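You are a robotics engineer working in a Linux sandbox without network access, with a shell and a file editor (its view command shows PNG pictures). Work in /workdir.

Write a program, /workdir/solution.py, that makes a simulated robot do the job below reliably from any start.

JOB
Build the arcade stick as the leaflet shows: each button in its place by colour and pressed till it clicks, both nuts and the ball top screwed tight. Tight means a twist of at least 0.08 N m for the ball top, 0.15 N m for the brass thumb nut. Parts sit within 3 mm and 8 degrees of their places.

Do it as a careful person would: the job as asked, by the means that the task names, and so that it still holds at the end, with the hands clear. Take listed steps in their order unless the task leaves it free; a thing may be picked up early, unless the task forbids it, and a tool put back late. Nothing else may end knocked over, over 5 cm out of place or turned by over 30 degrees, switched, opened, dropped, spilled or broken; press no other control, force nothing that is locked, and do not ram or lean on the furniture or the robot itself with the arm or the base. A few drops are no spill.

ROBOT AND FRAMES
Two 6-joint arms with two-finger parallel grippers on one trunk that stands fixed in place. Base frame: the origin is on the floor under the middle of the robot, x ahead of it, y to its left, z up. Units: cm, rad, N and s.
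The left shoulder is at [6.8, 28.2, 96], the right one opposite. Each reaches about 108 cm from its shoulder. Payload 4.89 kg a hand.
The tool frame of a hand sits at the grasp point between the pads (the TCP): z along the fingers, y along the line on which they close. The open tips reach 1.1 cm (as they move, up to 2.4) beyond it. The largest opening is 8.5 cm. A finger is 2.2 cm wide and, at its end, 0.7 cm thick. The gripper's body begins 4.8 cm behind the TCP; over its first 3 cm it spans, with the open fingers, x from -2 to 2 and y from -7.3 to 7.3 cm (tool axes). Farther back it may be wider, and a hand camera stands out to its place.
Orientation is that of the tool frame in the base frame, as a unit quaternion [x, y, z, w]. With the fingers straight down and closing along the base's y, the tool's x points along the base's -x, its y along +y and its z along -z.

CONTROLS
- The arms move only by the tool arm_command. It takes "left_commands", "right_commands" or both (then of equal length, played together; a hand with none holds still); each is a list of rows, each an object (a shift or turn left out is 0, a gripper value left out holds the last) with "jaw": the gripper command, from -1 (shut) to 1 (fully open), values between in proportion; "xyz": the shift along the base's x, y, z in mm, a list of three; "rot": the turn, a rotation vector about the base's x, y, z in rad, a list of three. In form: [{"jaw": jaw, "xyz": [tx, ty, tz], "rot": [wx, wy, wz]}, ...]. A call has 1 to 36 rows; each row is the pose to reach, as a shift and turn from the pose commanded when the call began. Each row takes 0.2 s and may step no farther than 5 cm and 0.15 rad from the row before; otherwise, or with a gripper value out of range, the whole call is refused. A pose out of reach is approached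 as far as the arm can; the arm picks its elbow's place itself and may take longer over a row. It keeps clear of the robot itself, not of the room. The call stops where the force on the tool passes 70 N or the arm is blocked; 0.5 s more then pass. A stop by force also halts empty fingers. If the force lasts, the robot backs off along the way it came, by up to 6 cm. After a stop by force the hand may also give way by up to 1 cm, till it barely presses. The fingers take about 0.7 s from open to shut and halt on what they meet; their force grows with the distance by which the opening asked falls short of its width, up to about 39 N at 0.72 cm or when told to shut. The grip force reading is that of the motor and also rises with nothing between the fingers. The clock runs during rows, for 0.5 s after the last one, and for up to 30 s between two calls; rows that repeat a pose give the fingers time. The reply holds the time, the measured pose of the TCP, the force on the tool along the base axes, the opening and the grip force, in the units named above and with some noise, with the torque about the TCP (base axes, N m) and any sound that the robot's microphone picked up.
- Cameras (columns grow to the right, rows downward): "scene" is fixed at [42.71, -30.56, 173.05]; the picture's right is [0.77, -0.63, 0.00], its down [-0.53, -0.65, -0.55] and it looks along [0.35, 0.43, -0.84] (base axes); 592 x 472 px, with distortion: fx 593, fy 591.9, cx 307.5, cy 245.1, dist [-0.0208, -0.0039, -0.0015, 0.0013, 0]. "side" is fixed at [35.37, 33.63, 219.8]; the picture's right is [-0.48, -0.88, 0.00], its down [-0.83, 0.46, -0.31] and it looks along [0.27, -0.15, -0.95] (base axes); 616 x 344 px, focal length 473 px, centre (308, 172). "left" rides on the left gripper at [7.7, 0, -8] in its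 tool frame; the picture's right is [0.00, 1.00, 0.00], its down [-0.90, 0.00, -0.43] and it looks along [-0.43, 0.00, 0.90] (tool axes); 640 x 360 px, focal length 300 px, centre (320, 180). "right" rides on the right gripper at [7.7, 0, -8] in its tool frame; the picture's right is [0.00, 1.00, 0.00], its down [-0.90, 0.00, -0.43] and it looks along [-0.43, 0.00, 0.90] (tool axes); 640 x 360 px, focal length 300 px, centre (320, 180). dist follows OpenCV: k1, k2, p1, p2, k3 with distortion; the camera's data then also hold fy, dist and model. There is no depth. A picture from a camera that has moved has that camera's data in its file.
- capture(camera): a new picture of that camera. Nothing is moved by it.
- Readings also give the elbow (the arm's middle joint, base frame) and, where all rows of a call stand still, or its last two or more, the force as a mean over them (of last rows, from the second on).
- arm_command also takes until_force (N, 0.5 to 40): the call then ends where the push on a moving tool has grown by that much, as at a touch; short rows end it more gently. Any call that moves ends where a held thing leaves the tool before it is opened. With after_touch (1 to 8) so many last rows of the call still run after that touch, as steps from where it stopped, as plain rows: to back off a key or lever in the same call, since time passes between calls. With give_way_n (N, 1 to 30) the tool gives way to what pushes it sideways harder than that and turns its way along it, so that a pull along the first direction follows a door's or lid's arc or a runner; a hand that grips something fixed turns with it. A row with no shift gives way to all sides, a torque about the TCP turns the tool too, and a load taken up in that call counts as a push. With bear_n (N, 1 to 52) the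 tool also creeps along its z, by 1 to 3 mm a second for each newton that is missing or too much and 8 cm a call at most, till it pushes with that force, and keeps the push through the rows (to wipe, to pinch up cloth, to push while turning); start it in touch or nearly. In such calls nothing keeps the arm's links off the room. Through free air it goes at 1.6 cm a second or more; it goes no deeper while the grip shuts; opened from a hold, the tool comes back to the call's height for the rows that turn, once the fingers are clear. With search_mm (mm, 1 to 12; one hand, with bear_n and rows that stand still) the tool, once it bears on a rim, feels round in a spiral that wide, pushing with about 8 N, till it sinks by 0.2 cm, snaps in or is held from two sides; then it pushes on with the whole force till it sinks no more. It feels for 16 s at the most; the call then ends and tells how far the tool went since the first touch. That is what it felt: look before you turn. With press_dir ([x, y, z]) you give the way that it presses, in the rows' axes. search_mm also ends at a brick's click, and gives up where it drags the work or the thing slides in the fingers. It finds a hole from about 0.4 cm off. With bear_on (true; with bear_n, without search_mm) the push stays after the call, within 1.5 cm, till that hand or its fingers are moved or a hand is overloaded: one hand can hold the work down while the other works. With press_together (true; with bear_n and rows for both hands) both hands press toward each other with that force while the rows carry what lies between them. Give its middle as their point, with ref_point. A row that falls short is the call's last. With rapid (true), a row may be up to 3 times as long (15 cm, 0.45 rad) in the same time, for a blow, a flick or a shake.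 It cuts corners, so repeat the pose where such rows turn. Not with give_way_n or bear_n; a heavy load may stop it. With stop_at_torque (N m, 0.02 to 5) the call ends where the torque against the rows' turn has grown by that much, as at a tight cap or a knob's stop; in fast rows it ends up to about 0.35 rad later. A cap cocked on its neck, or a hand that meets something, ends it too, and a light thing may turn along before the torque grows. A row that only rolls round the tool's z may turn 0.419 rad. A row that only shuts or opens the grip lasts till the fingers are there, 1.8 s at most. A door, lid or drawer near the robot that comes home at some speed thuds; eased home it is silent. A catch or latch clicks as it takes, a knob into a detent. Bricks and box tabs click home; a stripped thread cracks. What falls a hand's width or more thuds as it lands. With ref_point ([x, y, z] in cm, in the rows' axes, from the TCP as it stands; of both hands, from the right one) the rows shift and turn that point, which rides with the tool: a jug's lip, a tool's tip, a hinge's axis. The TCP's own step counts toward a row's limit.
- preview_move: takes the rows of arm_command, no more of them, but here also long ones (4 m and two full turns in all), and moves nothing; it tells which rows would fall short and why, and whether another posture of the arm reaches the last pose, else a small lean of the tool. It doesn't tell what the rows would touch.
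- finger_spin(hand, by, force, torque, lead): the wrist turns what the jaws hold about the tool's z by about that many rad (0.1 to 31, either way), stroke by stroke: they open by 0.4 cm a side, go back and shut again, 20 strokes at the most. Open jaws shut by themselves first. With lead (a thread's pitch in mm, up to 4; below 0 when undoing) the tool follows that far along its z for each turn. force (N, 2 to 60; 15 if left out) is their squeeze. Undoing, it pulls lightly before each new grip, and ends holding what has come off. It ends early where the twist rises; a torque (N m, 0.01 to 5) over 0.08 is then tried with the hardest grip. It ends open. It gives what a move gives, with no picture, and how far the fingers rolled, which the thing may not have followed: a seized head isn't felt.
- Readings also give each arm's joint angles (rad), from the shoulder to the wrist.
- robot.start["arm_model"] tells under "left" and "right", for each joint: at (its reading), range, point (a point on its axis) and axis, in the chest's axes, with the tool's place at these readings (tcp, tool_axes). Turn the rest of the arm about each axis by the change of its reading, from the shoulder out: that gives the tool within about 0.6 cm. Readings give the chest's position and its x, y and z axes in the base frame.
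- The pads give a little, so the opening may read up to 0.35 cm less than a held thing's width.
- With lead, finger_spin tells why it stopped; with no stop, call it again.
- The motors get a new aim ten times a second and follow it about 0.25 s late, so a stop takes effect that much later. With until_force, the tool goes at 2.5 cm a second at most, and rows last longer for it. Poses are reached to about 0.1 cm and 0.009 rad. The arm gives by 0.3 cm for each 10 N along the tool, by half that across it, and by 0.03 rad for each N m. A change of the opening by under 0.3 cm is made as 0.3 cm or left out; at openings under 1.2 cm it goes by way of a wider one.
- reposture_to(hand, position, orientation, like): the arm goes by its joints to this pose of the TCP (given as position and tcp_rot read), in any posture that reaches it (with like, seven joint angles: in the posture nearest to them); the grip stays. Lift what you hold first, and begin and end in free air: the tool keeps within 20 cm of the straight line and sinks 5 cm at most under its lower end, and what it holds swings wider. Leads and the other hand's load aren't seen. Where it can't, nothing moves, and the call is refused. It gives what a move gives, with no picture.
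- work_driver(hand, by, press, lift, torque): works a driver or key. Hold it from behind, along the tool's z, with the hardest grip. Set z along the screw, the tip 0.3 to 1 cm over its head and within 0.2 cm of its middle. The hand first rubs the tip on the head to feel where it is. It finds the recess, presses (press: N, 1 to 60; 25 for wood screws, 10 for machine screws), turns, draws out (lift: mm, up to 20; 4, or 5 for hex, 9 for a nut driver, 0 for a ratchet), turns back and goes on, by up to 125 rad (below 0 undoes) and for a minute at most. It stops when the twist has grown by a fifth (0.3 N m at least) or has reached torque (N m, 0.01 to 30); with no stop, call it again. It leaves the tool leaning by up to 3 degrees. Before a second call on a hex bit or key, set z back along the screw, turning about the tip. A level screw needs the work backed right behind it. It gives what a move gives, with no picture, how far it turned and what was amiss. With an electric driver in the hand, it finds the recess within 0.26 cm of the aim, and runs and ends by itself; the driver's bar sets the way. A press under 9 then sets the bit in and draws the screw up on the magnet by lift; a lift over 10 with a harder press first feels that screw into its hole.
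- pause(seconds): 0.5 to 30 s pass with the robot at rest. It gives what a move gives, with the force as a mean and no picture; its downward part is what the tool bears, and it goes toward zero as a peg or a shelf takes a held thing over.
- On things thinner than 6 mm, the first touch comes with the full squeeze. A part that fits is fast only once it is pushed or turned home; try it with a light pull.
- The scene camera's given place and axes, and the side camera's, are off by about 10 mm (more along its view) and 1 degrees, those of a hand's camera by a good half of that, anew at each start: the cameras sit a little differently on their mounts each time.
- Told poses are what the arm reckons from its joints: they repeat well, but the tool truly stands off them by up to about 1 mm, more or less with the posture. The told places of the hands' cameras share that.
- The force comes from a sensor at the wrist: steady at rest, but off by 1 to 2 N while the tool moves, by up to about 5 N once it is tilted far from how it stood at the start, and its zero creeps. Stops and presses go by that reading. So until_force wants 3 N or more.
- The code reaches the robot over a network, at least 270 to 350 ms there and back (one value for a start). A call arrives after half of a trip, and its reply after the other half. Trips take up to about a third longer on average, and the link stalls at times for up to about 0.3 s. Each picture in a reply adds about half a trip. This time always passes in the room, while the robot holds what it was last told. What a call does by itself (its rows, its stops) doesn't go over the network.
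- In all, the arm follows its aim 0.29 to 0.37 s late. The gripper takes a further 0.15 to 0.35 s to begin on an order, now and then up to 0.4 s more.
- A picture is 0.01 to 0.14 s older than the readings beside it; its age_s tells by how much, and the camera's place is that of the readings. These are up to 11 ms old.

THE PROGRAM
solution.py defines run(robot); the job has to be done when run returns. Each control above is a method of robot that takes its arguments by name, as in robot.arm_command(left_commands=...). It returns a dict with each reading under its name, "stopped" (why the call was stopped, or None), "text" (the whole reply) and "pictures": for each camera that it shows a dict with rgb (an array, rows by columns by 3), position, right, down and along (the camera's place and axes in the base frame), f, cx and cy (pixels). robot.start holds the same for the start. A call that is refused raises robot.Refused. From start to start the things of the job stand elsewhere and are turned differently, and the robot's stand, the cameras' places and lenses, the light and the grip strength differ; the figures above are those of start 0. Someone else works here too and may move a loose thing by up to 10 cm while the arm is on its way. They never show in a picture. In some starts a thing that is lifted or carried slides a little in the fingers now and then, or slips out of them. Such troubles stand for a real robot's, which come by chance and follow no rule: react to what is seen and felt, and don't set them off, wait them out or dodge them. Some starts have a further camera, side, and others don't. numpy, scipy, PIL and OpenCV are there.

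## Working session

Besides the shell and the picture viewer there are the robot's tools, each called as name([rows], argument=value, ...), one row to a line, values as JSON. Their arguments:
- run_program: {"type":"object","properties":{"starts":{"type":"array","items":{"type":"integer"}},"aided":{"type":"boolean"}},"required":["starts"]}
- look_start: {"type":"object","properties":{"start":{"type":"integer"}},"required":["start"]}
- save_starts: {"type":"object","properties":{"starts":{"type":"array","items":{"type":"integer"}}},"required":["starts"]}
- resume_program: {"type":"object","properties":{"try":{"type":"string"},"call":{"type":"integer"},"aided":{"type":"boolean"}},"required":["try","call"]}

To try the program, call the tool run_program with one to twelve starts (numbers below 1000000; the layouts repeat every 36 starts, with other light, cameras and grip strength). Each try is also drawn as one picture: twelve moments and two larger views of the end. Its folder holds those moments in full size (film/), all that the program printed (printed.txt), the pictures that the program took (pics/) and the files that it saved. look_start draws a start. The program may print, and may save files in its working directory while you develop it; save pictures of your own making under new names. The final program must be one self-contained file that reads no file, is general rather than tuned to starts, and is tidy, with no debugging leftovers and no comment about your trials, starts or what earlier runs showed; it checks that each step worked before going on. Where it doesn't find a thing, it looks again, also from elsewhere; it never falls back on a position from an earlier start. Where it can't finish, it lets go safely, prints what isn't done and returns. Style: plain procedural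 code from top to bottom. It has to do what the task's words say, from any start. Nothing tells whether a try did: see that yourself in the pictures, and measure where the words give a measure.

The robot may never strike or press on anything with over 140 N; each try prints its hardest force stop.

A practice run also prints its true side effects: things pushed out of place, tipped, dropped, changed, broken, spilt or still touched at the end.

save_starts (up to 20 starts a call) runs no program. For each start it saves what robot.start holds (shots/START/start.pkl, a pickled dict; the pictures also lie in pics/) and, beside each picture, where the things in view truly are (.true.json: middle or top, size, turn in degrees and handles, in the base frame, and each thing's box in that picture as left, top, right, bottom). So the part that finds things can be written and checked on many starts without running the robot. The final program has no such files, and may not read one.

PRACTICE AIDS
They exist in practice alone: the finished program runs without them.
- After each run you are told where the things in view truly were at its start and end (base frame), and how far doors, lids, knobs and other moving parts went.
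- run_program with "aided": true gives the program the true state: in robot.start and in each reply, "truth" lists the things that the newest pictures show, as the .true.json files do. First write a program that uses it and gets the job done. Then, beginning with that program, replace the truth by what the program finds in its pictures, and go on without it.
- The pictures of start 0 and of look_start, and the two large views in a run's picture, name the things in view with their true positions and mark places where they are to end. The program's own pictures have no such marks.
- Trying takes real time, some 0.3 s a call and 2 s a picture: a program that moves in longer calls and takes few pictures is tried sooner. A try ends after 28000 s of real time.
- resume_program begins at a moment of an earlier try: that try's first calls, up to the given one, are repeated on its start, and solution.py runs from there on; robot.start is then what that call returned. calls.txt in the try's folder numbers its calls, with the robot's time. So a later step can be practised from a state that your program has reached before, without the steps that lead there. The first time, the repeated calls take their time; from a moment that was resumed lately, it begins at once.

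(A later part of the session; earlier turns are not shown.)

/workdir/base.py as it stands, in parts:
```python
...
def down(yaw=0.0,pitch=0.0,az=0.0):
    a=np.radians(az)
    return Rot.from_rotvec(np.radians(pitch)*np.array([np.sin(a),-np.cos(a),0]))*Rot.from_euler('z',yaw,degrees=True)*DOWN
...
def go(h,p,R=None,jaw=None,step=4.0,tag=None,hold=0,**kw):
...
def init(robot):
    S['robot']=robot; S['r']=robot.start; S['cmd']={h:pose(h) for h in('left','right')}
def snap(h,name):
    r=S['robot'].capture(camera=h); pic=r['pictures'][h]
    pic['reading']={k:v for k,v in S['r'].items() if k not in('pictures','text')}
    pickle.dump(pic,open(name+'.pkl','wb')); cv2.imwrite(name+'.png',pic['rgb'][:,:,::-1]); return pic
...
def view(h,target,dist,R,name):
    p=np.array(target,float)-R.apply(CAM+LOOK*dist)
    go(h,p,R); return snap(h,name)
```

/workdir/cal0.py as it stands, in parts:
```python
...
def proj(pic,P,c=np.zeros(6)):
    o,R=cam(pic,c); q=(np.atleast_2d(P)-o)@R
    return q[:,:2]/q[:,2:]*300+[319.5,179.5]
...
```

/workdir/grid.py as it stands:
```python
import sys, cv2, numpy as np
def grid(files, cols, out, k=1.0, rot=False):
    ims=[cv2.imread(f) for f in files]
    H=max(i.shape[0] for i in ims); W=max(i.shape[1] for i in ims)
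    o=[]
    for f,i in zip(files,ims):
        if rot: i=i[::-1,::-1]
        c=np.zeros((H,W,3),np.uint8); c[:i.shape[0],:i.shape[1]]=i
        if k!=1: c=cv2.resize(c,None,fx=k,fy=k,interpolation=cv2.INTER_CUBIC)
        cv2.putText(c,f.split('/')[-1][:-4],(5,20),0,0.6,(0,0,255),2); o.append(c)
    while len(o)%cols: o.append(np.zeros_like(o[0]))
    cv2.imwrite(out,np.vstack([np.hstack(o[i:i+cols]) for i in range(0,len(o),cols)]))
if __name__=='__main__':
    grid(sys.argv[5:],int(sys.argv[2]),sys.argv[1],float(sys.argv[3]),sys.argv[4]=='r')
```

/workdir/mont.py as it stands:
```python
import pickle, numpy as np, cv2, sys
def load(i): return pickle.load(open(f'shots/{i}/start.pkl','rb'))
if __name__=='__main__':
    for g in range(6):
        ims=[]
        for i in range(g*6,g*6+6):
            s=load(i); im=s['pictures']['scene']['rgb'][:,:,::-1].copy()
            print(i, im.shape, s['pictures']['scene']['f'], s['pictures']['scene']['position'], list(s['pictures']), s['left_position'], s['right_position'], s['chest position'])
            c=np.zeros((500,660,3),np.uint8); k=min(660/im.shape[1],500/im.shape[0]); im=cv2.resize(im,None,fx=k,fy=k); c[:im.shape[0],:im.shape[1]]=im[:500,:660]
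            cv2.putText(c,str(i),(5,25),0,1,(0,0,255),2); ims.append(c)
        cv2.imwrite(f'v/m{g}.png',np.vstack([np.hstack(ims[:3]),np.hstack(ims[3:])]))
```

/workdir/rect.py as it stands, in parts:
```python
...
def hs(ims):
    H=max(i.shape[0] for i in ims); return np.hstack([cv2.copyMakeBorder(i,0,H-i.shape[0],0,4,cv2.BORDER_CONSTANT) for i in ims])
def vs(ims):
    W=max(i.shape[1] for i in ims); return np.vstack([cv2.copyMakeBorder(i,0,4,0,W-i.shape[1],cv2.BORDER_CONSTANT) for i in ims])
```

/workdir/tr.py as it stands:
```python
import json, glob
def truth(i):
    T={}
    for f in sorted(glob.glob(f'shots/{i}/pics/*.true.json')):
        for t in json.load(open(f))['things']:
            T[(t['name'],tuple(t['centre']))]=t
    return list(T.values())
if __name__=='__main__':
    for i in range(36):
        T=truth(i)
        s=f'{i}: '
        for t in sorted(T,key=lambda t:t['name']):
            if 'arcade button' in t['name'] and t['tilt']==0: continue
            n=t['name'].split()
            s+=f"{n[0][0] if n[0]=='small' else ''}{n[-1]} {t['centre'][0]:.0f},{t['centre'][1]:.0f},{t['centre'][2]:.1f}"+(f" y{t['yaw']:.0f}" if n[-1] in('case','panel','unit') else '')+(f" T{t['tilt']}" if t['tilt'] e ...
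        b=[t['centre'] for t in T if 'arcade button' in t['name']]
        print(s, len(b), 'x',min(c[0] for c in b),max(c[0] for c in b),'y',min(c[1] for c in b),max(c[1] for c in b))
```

resume_program(try="010_start0", call=130)

```text
start 0: the program ran to its end; ended at 778 s after 74 calls; force stops 0; side effects: none; picture: runs/011_start0/film.png
truly, at the start (base frame, cm): arcade stick case middle [86.4, 20.0, 78.9], turned -90.0 degrees; lever unit middle [65.6, 60.1, 79.8], turned -164.0 degrees; button panel middle [87.4, 51.0, 78.0], turned -90.0 degrees; shaft sleeve middle [70.6, 32.9, 77.7], turned 31.0 degrees; dust washer middle [68.9, 23.5, 77.9], turned -90.0 degrees; arcade button middle [94.5, -17.3, 77.1], turned -135.0 degrees; arcade button middle [76.5, 0.5, 77.1], turned 100.0 degrees; arcade button middle [94.4, -0.5, 77.1], turned -90.0 degrees; arcade button middle [83.4, -12.1, 77.1], turned -88.0 degrees; arcade button middle [79.4, -7.3, 77.1], turned -90.0 degrees; arcade button middle [86.9, -7.3, 77.1], turned -90.0 degrees; arcade button middle [89.7, -28.8, 76.6], turned 17.0 degrees; arcade button middle [94.4, -7.3, 77.1], turned -90.0 degrees; small arcade button middle [100.9, -9.7, 77.1], turned 14.0 degrees; small arcade button middle [86.9, -0.5, 77.1], turned -90.0 degrees; ball top middle [68.9, 18.0, 78.3], turned -90.0 degrees
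truly, at the end (base frame, cm): arcade stick case middle [86.4, 20.0, 78.9], turned -90.0 degrees; lever unit middle [85.8, 27.8, 80.6], turned -89.0 degrees; button panel middle [86.3, 20.1, 81.0], turned -90.0 degrees; shaft sleeve middle [85.8, 27.8, 81.7], turned 31.0 degrees; dust washer middle [85.7, 27.9, 81.3], turned -90.0 degrees; arcade button middle [94.5, -17.3, 77.1], turned -135.0 degrees; arcade button middle [87.6, 17.4, 80.5], turned 95.0 degrees; arcade button middle [94.4, -0.5, 77.1], turned -90.0 degrees; arcade button middle [83.4, -12.1, 77.1], turned -88.0 degrees; arcade button middle [79.4, -7.3, 77.1], turned -90.0 degrees; arcade button middle [86.9, -7.3, 77.1], turned -90.0 degrees; arcade button middle [89.7, -28.8, 76.6], turned 17.0 degrees; arcade button middle [94.4, -7.3, 77.1], turned -90.0 degrees; small arcade button middle [100.9, -9.7, 77.1], turned 14.0 degrees; small arcade button middle [86.9, -0.5, 77.1], turned -90.0 degrees; ball top middle [85.8, 27.8, 85.8], turned -87.0 degrees
first 558.2 [93.2, 7.34, 84.87] [-0.19  -0.271 -1.191] F [-0.2, -1.2, 0.1] T [-0.08, 0.17, -0.05] w 2.3 38.9 []
0 568.3 83.18 2.26 2.26 [5.6, -3.3, 1.6] 0.01 -0.04 []
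1 578.5 83.16 2.3 2.3 [3.4, -4.2, 0.8] 0.0 -0.03 []
2 588.2 83.14 2.38 2.38 [4.8, -2.8, 1.7] 0.0 -0.07 []
3 598.1 83.11 2.3 2.3 [1.7, -4.5, 1.4] 0.03 -0.04 []
4 608.3 83.09 2.26 2.26 [1.6, -4.4, 0.7] 0.02 -0.03 []
5 618.3 83.07 2.3 2.3 [4.8, -3.4, 0.9] 0.0 -0.03 []
6 628.3 83.05 2.38 2.38 [3.6, -3.0, 1.5] 0.0 -0.03 []
7 638.3 83.03 2.3 2.3 [2.2, -4.1, 0.5] -0.01 -0.05 []
8 649.1 83.01 2.26 2.26 [-0.6, -1.0, 0.3] 0.02 -0.05 []
9 658.7 82.98 2.3 2.3 [0.5, -1.7, 0.5] 0.02 -0.04 []
10 668.2 82.96 2.38 2.38 [3.6, -2.5, 0.5] 0.01 -0.04 []
11 677.8 82.94 2.3 2.3 [0.3, -1.0, 0.7] 0.0 -0.07 []
12 687.3 82.92 2.26 2.26 [0.4, -1.3, 0.9] 0.01 -0.08 []
13 697.1 82.9 2.3 2.3 [-0.2, -0.7, 0.7] 0.0 -0.08 []
14 706.5 82.88 2.38 2.38 [-0.6, -0.8, 0.3] -0.01 -0.04 []
15 715.8 82.85 2.3 2.3 [3.9, -1.9, 0.3] 0.01 -0.06 []
16 726.3 82.83 2.26 2.26 [0.0, -1.0, 0.4] 0.02 -0.07 []
17 735.6 82.81 2.3 2.3 [-0.1, -0.3, -0.2] 0.02 -0.08 []
18 744.9 82.79 2.38 2.38 [-0.3, -0.5, 0.6] 0.0 -0.07 []
19 754.1 82.77 2.3 2.3 [-0.1, -0.8, 0.4] 0.02 -0.06 []
20 763.5 82.75 2.26 2.26 [-0.3, -0.8, 0.4] 0.02 -0.06 []
21 772.8 82.72 2.3 2.26 [1.1, 0.0, 0.0] 0.0 -0.31 ['stopped in row 11 (left hand): the torque grew by the amount asked; the commanded pose is now the measured one']
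 774.8 [93.08, 7.29, 84.4] [-0.15  -0.294 -0.929] F [1.4, 1.0, 0.3] T [0.04, -0.01, -0.08] w 2.26 38.4 []
```

```bash
cd /workdir; cd $(ls -d runs/* | tail -1); pwd; head -12 printed.txt | cut -c1-170; python3 ../../grid.py ../../v/g.png 3 1 r k0.png k16.png end.png
```

```text
/workdir/runs/011_start0
first 558.2 [93.2, 7.34, 84.87] [-0.19  -0.271 -1.191] F [-0.2, -1.2, 0.1] T [-0.08, 0.17, -0.05] w 2.3 38.9 []
0 568.3 83.18 2.26 2.26 [5.6, -3.3, 1.6] 0.01 -0.04 []
1 578.5 83.16 2.3 2.3 [3.4, -4.2, 0.8] 0.0 -0.03 []
2 588.2 83.14 2.38 2.38 [4.8, -2.8, 1.7] 0.0 -0.07 []
3 598.1 83.11 2.3 2.3 [1.7, -4.5, 1.4] 0.03 -0.04 []
4 608.3 83.09 2.26 2.26 [1.6, -4.4, 0.7] 0.02 -0.03 []
5 618.3 83.07 2.3 2.3 [4.8, -3.4, 0.9] 0.0 -0.03 []
6 628.3 83.05 2.38 2.38 [3.6, -3.0, 1.5] 0.0 -0.03 []
7 638.3 83.03 2.3 2.3 [2.2, -4.1, 0.5] -0.01 -0.05 []
8 649.1 83.01 2.26 2.26 [-0.6, -1.0, 0.3] 0.02 -0.05 []
9 658.7 82.98 2.3 2.3 [0.5, -1.7, 0.5] 0.02 -0.04 []
10 668.2 82.96 2.38 2.38 [3.6, -2.5, 0.5] 0.01 -0.04 []
```

View /workdir/v/g.png

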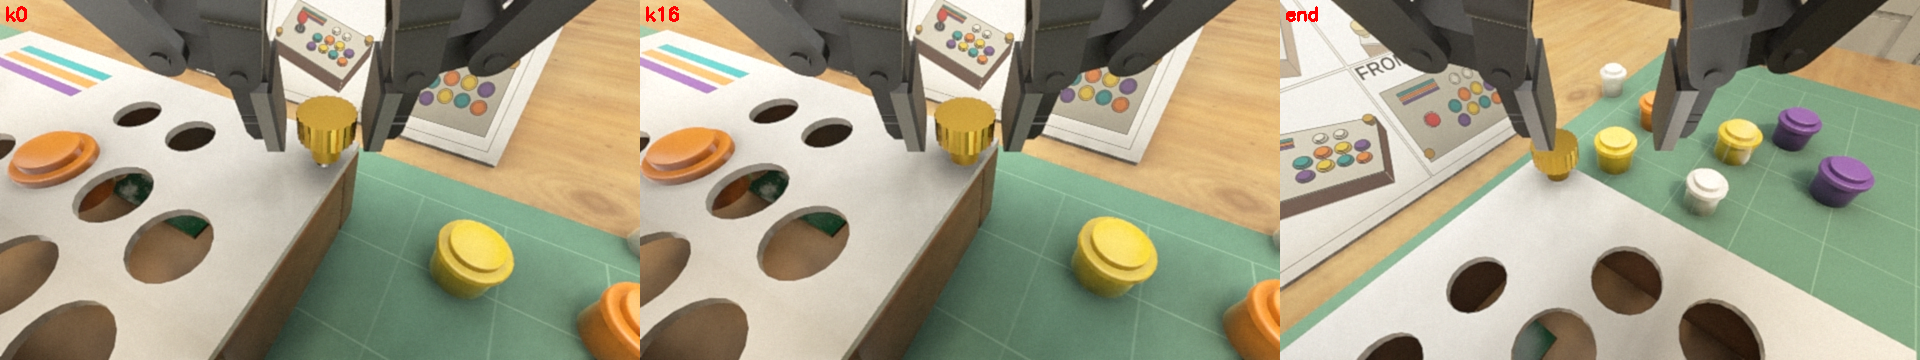

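```bash
cd /workdir
cat base.py > solution.py; cat >> solution.py <<'EOF'
import time
def run(robot):
    init(robot); h='left'; t0=time.time()
    T={}
    def learn(r):
        for t in r.get('truth',[]) if isinstance(r.get('truth'),list) else r.get('truth',{}).get('things',[]):
            T[(t['name'],tuple(t['centre']))]=t
    learn(robot.start)
    get=lambda n:[np.array(t['centre']) for t in T.values() if t['name']==n][0]
    pan=get('button panel'); case=get('arcade stick case')
    go('right',[58,-40,112],down(0,-10)); snap('right','R0')
    go(h,[58,48,112],down(0,-10)); snap(h,'L0')
    go(h,[58,15,112],down(0,-10)); snap(h,'L1')
    for k,(yaw,pitch,az,dist,du) in enumerate([(0,0,0,25,0),(-90,0,0,24,0),(0,-20,0,22,0),(90,0,0,24,0),(0,20,0,28,0)]):
        view(h,pan-[2,0,0],dist,down(yaw,pitch,az),f'P{k}')
    view(h,get('lever unit')-[0,0,2],22,down(0,0),'U0')
    view(h,case+[-2,3,0],28,down(0,0),'C0')
    view(h,[case[0]-17,case[1]+8,77],23,down(0,0),'S0')
    view(h,[case[0]-17,case[1]-10,77],23,down(0,0),'S1')
    view(h,[case[0]-17,case[1]-10,77],21,down(-60,0),'S2')
    go(h,[case[0]+6,case[1]+4,100],down(-10,30,-10)); snap(h,'F0')
    go(h,[58,48,112],down(0,0))
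    go('right',[62,-18,108],down(0,0)); snap('right','R1')
    view('right',[case[0]+2,case[1]-28,77],26,down(0,0),'B0')
    view('right',[case[0]+5,case[1]-42,77],23,down(0,5),'B1')
    pickle.dump(list(T.values()),open('truth.pkl','wb'))
    print('real',time.time()-t0)
EOF
```

```text
(no output)
```

run_program(starts=[1,3,25], aided=true)

```text
start 1: the program ran to its end; ended at 60 s after 35 calls; force stops 0; side effects: none; picture: runs/012_start1/film.png
truly, at the start (base frame, cm): arcade stick case middle [76.4, 25.0, 78.9], turned -90.0 degrees; lever unit middle [53.8, 60.2, 79.8], turned -6.0 degrees; button panel middle [77.4, 56.0, 78.0], turned -90.0 degrees; shaft sleeve middle [53.7, 45.9, 77.7], turned -122.0 degrees; dust washer middle [58.9, 28.5, 77.9], turned -90.0 degrees; arcade button middle [92.6, -14.7, 76.8], turned 148.0 degrees; arcade button middle [72.1, 5.6, 77.1], turned 25.0 degrees; arcade button middle [84.4, 4.5, 77.1], turned -90.0 degrees; arcade button middle [77.8, -10.5, 77.1], turned 3.0 degrees; arcade button middle [72.2, -2.6, 77.1], turned 175.0 degrees; arcade button middle [76.9, -2.3, 77.1], turned -90.0 degrees; arcade button middle [79.3, -23.9, 76.6], turned 141.0 degrees; arcade button middle [92.4, -4.5, 76.9], turned -178.0 degrees; small arcade button middle [86.3, -7.6, 77.1], turned -124.0 degrees; small arcade button middle [76.9, 4.5, 77.1], turned -90.0 degrees; ball top middle [65.7, 22.1, 77.3], turned -8.0 degrees
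truly, at the end (base frame, cm): arcade stick case middle [76.4, 25.0, 78.9], turned -90.0 degrees; lever unit middle [53.8, 60.2, 79.8], turned -6.0 degrees; button panel middle [77.4, 56.0, 78.0], turned -90.0 degrees; shaft sleeve middle [53.7, 45.9, 77.7], turned -122.0 degrees; dust washer middle [58.9, 28.5, 77.9], turned -90.0 degrees; arcade button middle [92.6, -14.7, 76.8], turned 148.0 degrees; arcade button middle [72.1, 5.6, 77.1], turned 25.0 degrees; arcade button middle [84.4, 4.5, 77.1], turned -90.0 degrees; arcade button middle [77.8, -10.5, 77.1], turned 3.0 degrees; arcade button middle [72.2, -2.6, 77.1], turned 175.0 degrees; arcade button middle [76.9, -2.3, 77.1], turned -90.0 degrees; arcade button middle [79.3, -23.9, 76.6], turned 141.0 degrees; arcade button middle [92.4, -4.5, 76.9], turned -178.0 degrees; small arcade button middle [86.3, -7.6, 77.1], turned -124.0 degrees; small arcade button middle [76.9, 4.5, 77.1], turned -90.0 degrees; ball top middle [65.7, 22.1, 77.3], turned -8.0 degrees
real 62.41230010986328

start 3: the program ran to its end; ended at 59 s after 35 calls; force stops 0; side effects: none; picture: runs/012_start3/film.png
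truly, at the start (base frame, cm): arcade stick case middle [86.4, 5.0, 78.9], turned -90.0 degrees; lever unit middle [71.6, 37.6, 79.8], turned -167.0 degrees; button panel middle [87.4, 36.0, 78.0], turned -90.0 degrees; shaft sleeve middle [73.6, 23.6, 77.7], turned 153.0 degrees; dust washer middle [68.9, 8.5, 77.9], turned -90.0 degrees; arcade button middle [96.5, -39.6, 77.1], turned -1.0 degrees; arcade button middle [79.4, -15.5, 77.1], turned -90.0 degrees; arcade button middle [95.0, -12.4, 77.1], turned 161.0 degrees; arcade button middle [84.9, -27.4, 77.1], turned -102.0 degrees; arcade button middle [79.4, -22.3, 77.1], turned -90.0 degrees; arcade button middle [86.9, -22.3, 77.1], turned -90.0 degrees; arcade button middle [82.8, -36.5, 77.1], turned -70.0 degrees; arcade button middle [102.7, -21.0, 76.8], turned -47.0 degrees; small arcade button middle [98.1, -27.8, 77.1], turned -31.0 degrees; small arcade button middle [87.4, -13.1, 77.1], turned 153.0 degrees; ball top middle [68.9, 3.0, 78.3], turned -90.0 degrees
truly, at the end (base frame, cm): arcade stick case middle [86.4, 5.0, 78.9], turned -90.0 degrees; lever unit middle [71.6, 37.6, 79.8], turned -167.0 degrees; button panel middle [87.4, 36.0, 78.0], turned -90.0 degrees; shaft sleeve middle [73.6, 23.6, 77.7], turned 153.0 degrees; dust washer middle [68.9, 8.5, 77.9], turned -90.0 degrees; arcade button middle [96.5, -39.6, 77.1], turned -1.0 degrees; arcade button middle [79.4, -15.5, 77.1], turned -90.0 degrees; arcade button middle [95.0, -12.4, 77.1], turned 161.0 degrees; arcade button middle [84.9, -27.4, 77.1], turned -102.0 degrees; arcade button middle [79.4, -22.3, 77.1], turned -90.0 degrees; arcade button middle [86.9, -22.3, 77.1], turned -90.0 degrees; arcade button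 middle [82.8, -36.5, 77.1], turned -70.0 degrees; arcade button middle [102.7, -21.0, 76.8], turned -47.0 degrees; small arcade button middle [98.1, -27.8, 77.1], turned -31.0 degrees; small arcade button middle [87.4, -13.1, 77.1], turned 153.0 degrees; ball top middle [68.9, 3.0, 78.3], turned -90.0 degrees
 20.5 [87.54, 36.12, 89.82] [ 0.     0.333 -0.06 ] F [0.8, 0.1, -0.8] T [0.0, 0.12, 0.03] w 8.53 0.1 ['left hand out of reach, approached as far as the arm can: row 13 (row 13: joint 3 at its end (1 is at the shoulder); short by 0.3 cm and 0.07 rad)']
real 61.29976177215576

start 25: the program ran to its end; ended at 61 s after 35 calls; force stops 0; side effects: none; picture: runs/012_start25/film.png
truly, at the start (base frame, cm): arcade stick case middle [81.4, 5.0, 78.9], turned -90.0 degrees; lever unit middle [68.0, 39.9, 79.8], turned -124.0 degrees; button panel middle [82.4, 36.0, 78.0], turned -90.0 degrees; shaft sleeve middle [59.3, 3.0, 76.2], turned 89.0 degrees; dust washer middle [63.9, 8.5, 77.9], turned -90.0 degrees; arcade button middle [91.9, -36.6, 77.1], turned 68.0 degrees; arcade button middle [74.4, -15.5, 77.1], turned -90.0 degrees; arcade button middle [90.9, -13.9, 77.1], turned 83.0 degrees; arcade button middle [76.9, -29.2, 77.1], turned -154.0 degrees; arcade button middle [70.7, -20.9, 77.1], turned 97.0 degrees; arcade button middle [81.9, -22.3, 77.1], turned -90.0 degrees; arcade button middle [80.0, -42.2, 76.8], turned 114.0 degrees; arcade button middle [91.5, -23.4, 77.1], turned -50.0 degrees; small arcade button middle [94.5, -30.9, 77.1], turned 130.0 degrees; small arcade button middle [86.1, -14.1, 77.1], turned -94.0 degrees; ball top middle [70.2, 3.3, 77.3], turned -157.0 degrees
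truly, at the end (base frame, cm): arcade stick case middle [81.4, 5.0, 78.9], turned -90.0 degrees; lever unit middle [68.0, 39.9, 79.8], turned -124.0 degrees; button panel middle [82.4, 36.0, 78.0], turned -90.0 degrees; shaft sleeve middle [59.3, 3.0, 76.2], turned 89.0 degrees; dust washer middle [63.9, 8.5, 77.9], turned -90.0 degrees; arcade button middle [91.9, -36.6, 77.1], turned 68.0 degrees; arcade button middle [74.4, -15.5, 77.1], turned -90.0 degrees; arcade button middle [90.9, -13.9, 77.1], turned 83.0 degrees; arcade button middle [76.9, -29.2, 77.1], turned -154.0 degrees; arcade button middle [70.7, -20.9, 77.1], turned 97.0 degrees; arcade button middle [81.9, -22.3, 77.1], turned -90.0 degrees; arcade button middle [80.0, -42.2, 76.8], turned 114.0 degrees; arcade button middle [91.5, -23.4, 77.1], turned -50.0 degrees; small arcade button middle [94.5, -30.9, 77.1], turned 130.0 degrees; small arcade button middle [86.1, -14.1, 77.1], turned -94.0 degrees; ball top middle [70.2, 3.3, 77.3], turned -157.0 degrees
real 65.61497807502747
```

```bash
cd /workdir; ls -d runs/*
```

```text
runs/003_start22
runs/004_start0
runs/005_start0
runs/006_start0
runs/007_start0
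runs/008_start0
runs/009_start0
runs/010_start0
runs/011_start0
runs/012_start1
runs/012_start25
runs/012_start3
```

```bash
cd /workdir; python3 - <<'EOF'
from rect import *
from mont import load
from tr import truth
ims=[]
for i in range(36):
    s=load(i); T=truth(i); w=[t['centre'] for t in T if t['name']=='dust washer'][0]
    o=[w[0]+1,w[1]-13,77]
    best=None
    for k in('left','right'):
        p=s['pictures'][k]; uv=proj(p,np.array([o])+[[0,-4,0]])[0]
        sc=abs(uv[0]-320)/320+(2 if uv[1]>250 else 0)
        if best is None or sc<best[0]: best=(sc,p)
    xs=(np.arange(310)-155)/10; ys=(100-np.arange(200))/10
    X,Y=np.meshgrid(xs,ys); P=np.array(o)+X[...,None]*np.array([0,-1,0])+Y[...,None]*np.array([1,0,0])
    uv=proj(best[1],P.reshape(-1,3)).reshape(X.shape+(2,)).astype(np.float32)
    im=cv2.remap(best[1]['rgb'][:,:,::-1],uv[...,0],uv[...,1],cv2.INTER_CUBIC).copy(); cv2.putText(im,str(i),(3,18),0,0.7,(0,0,255),2); ims.append(im)
cv2.imwrite('v/g.png',vs([hs(ims[i:i+6]) for i in range(0,36,6)]))
EOF
```

```text
(no output)
```

View /workdir/v/g.png

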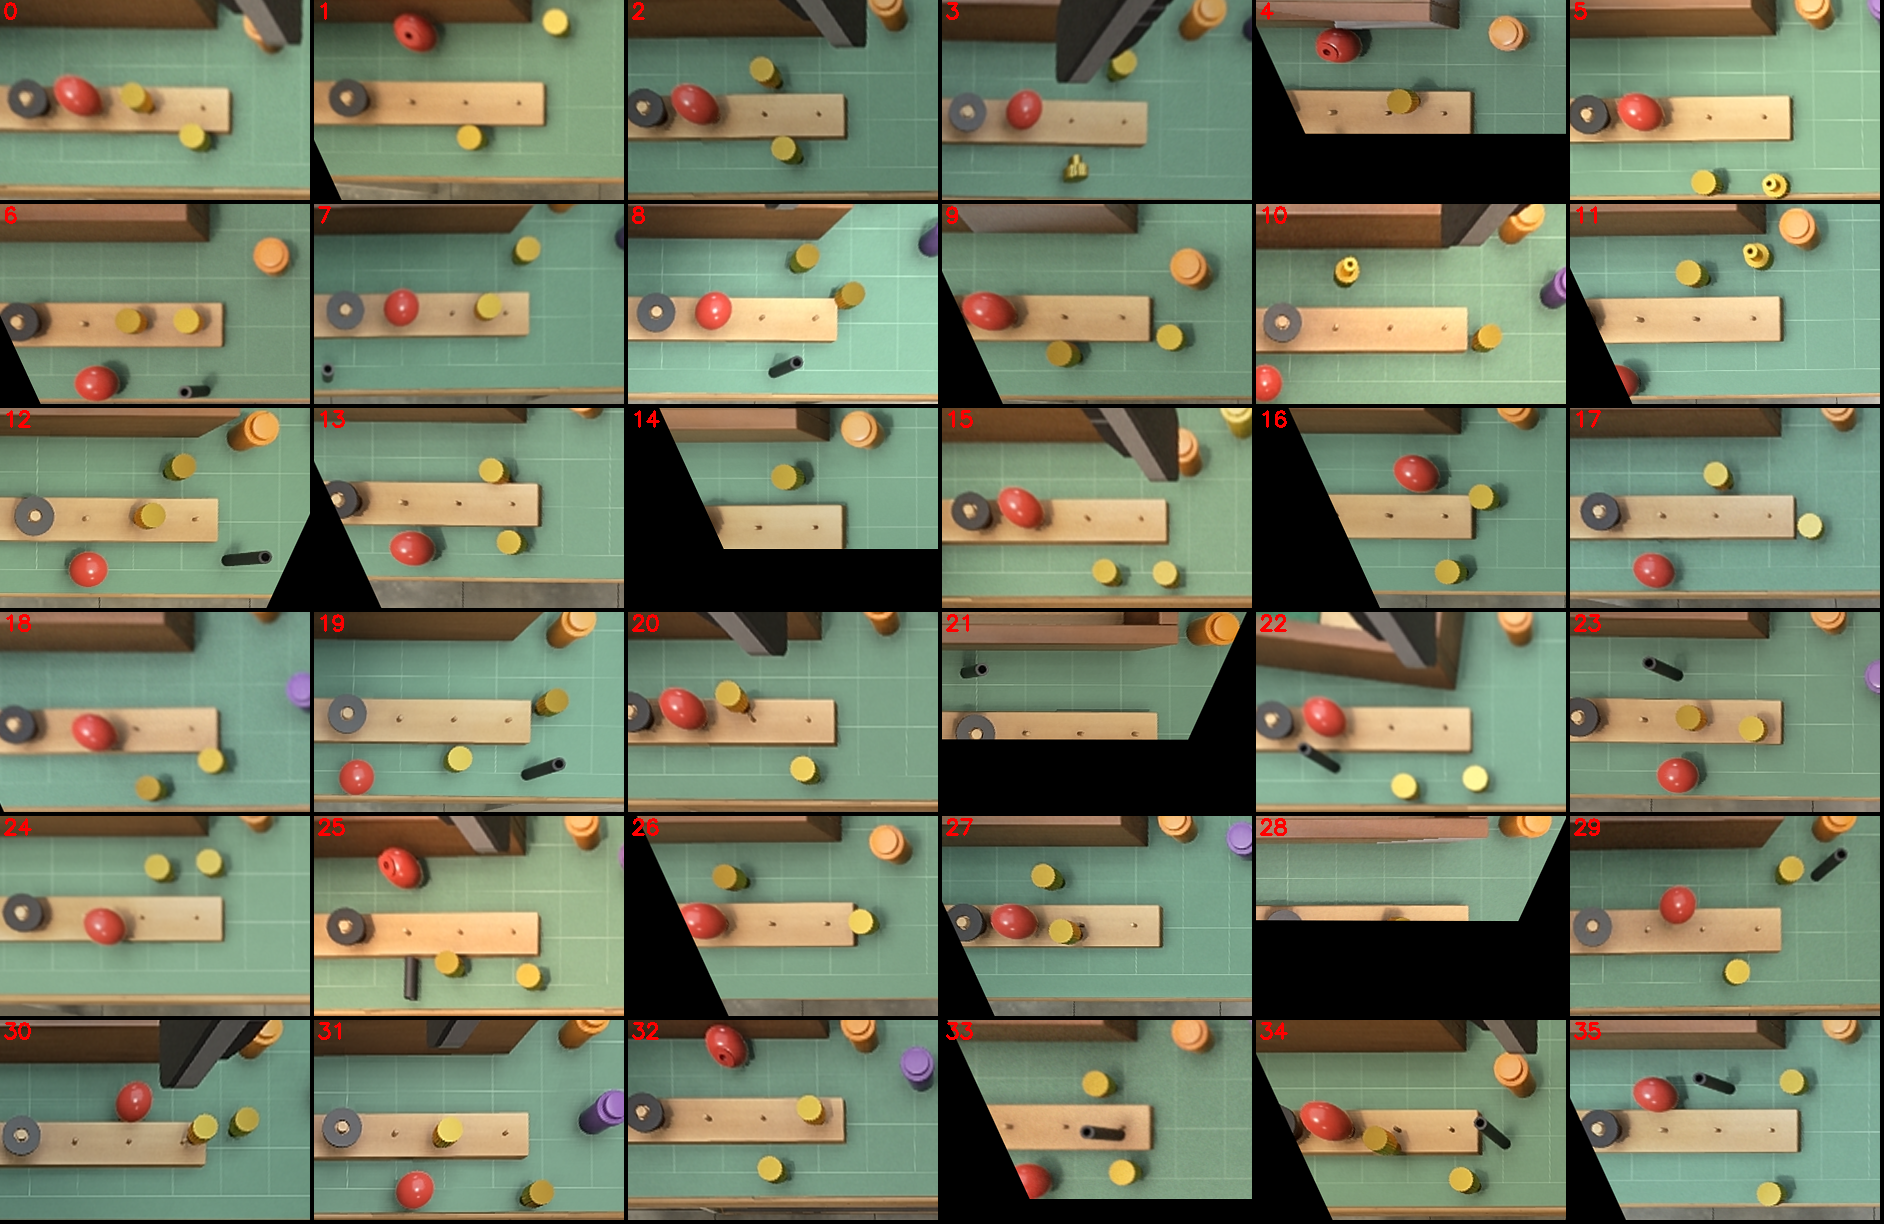

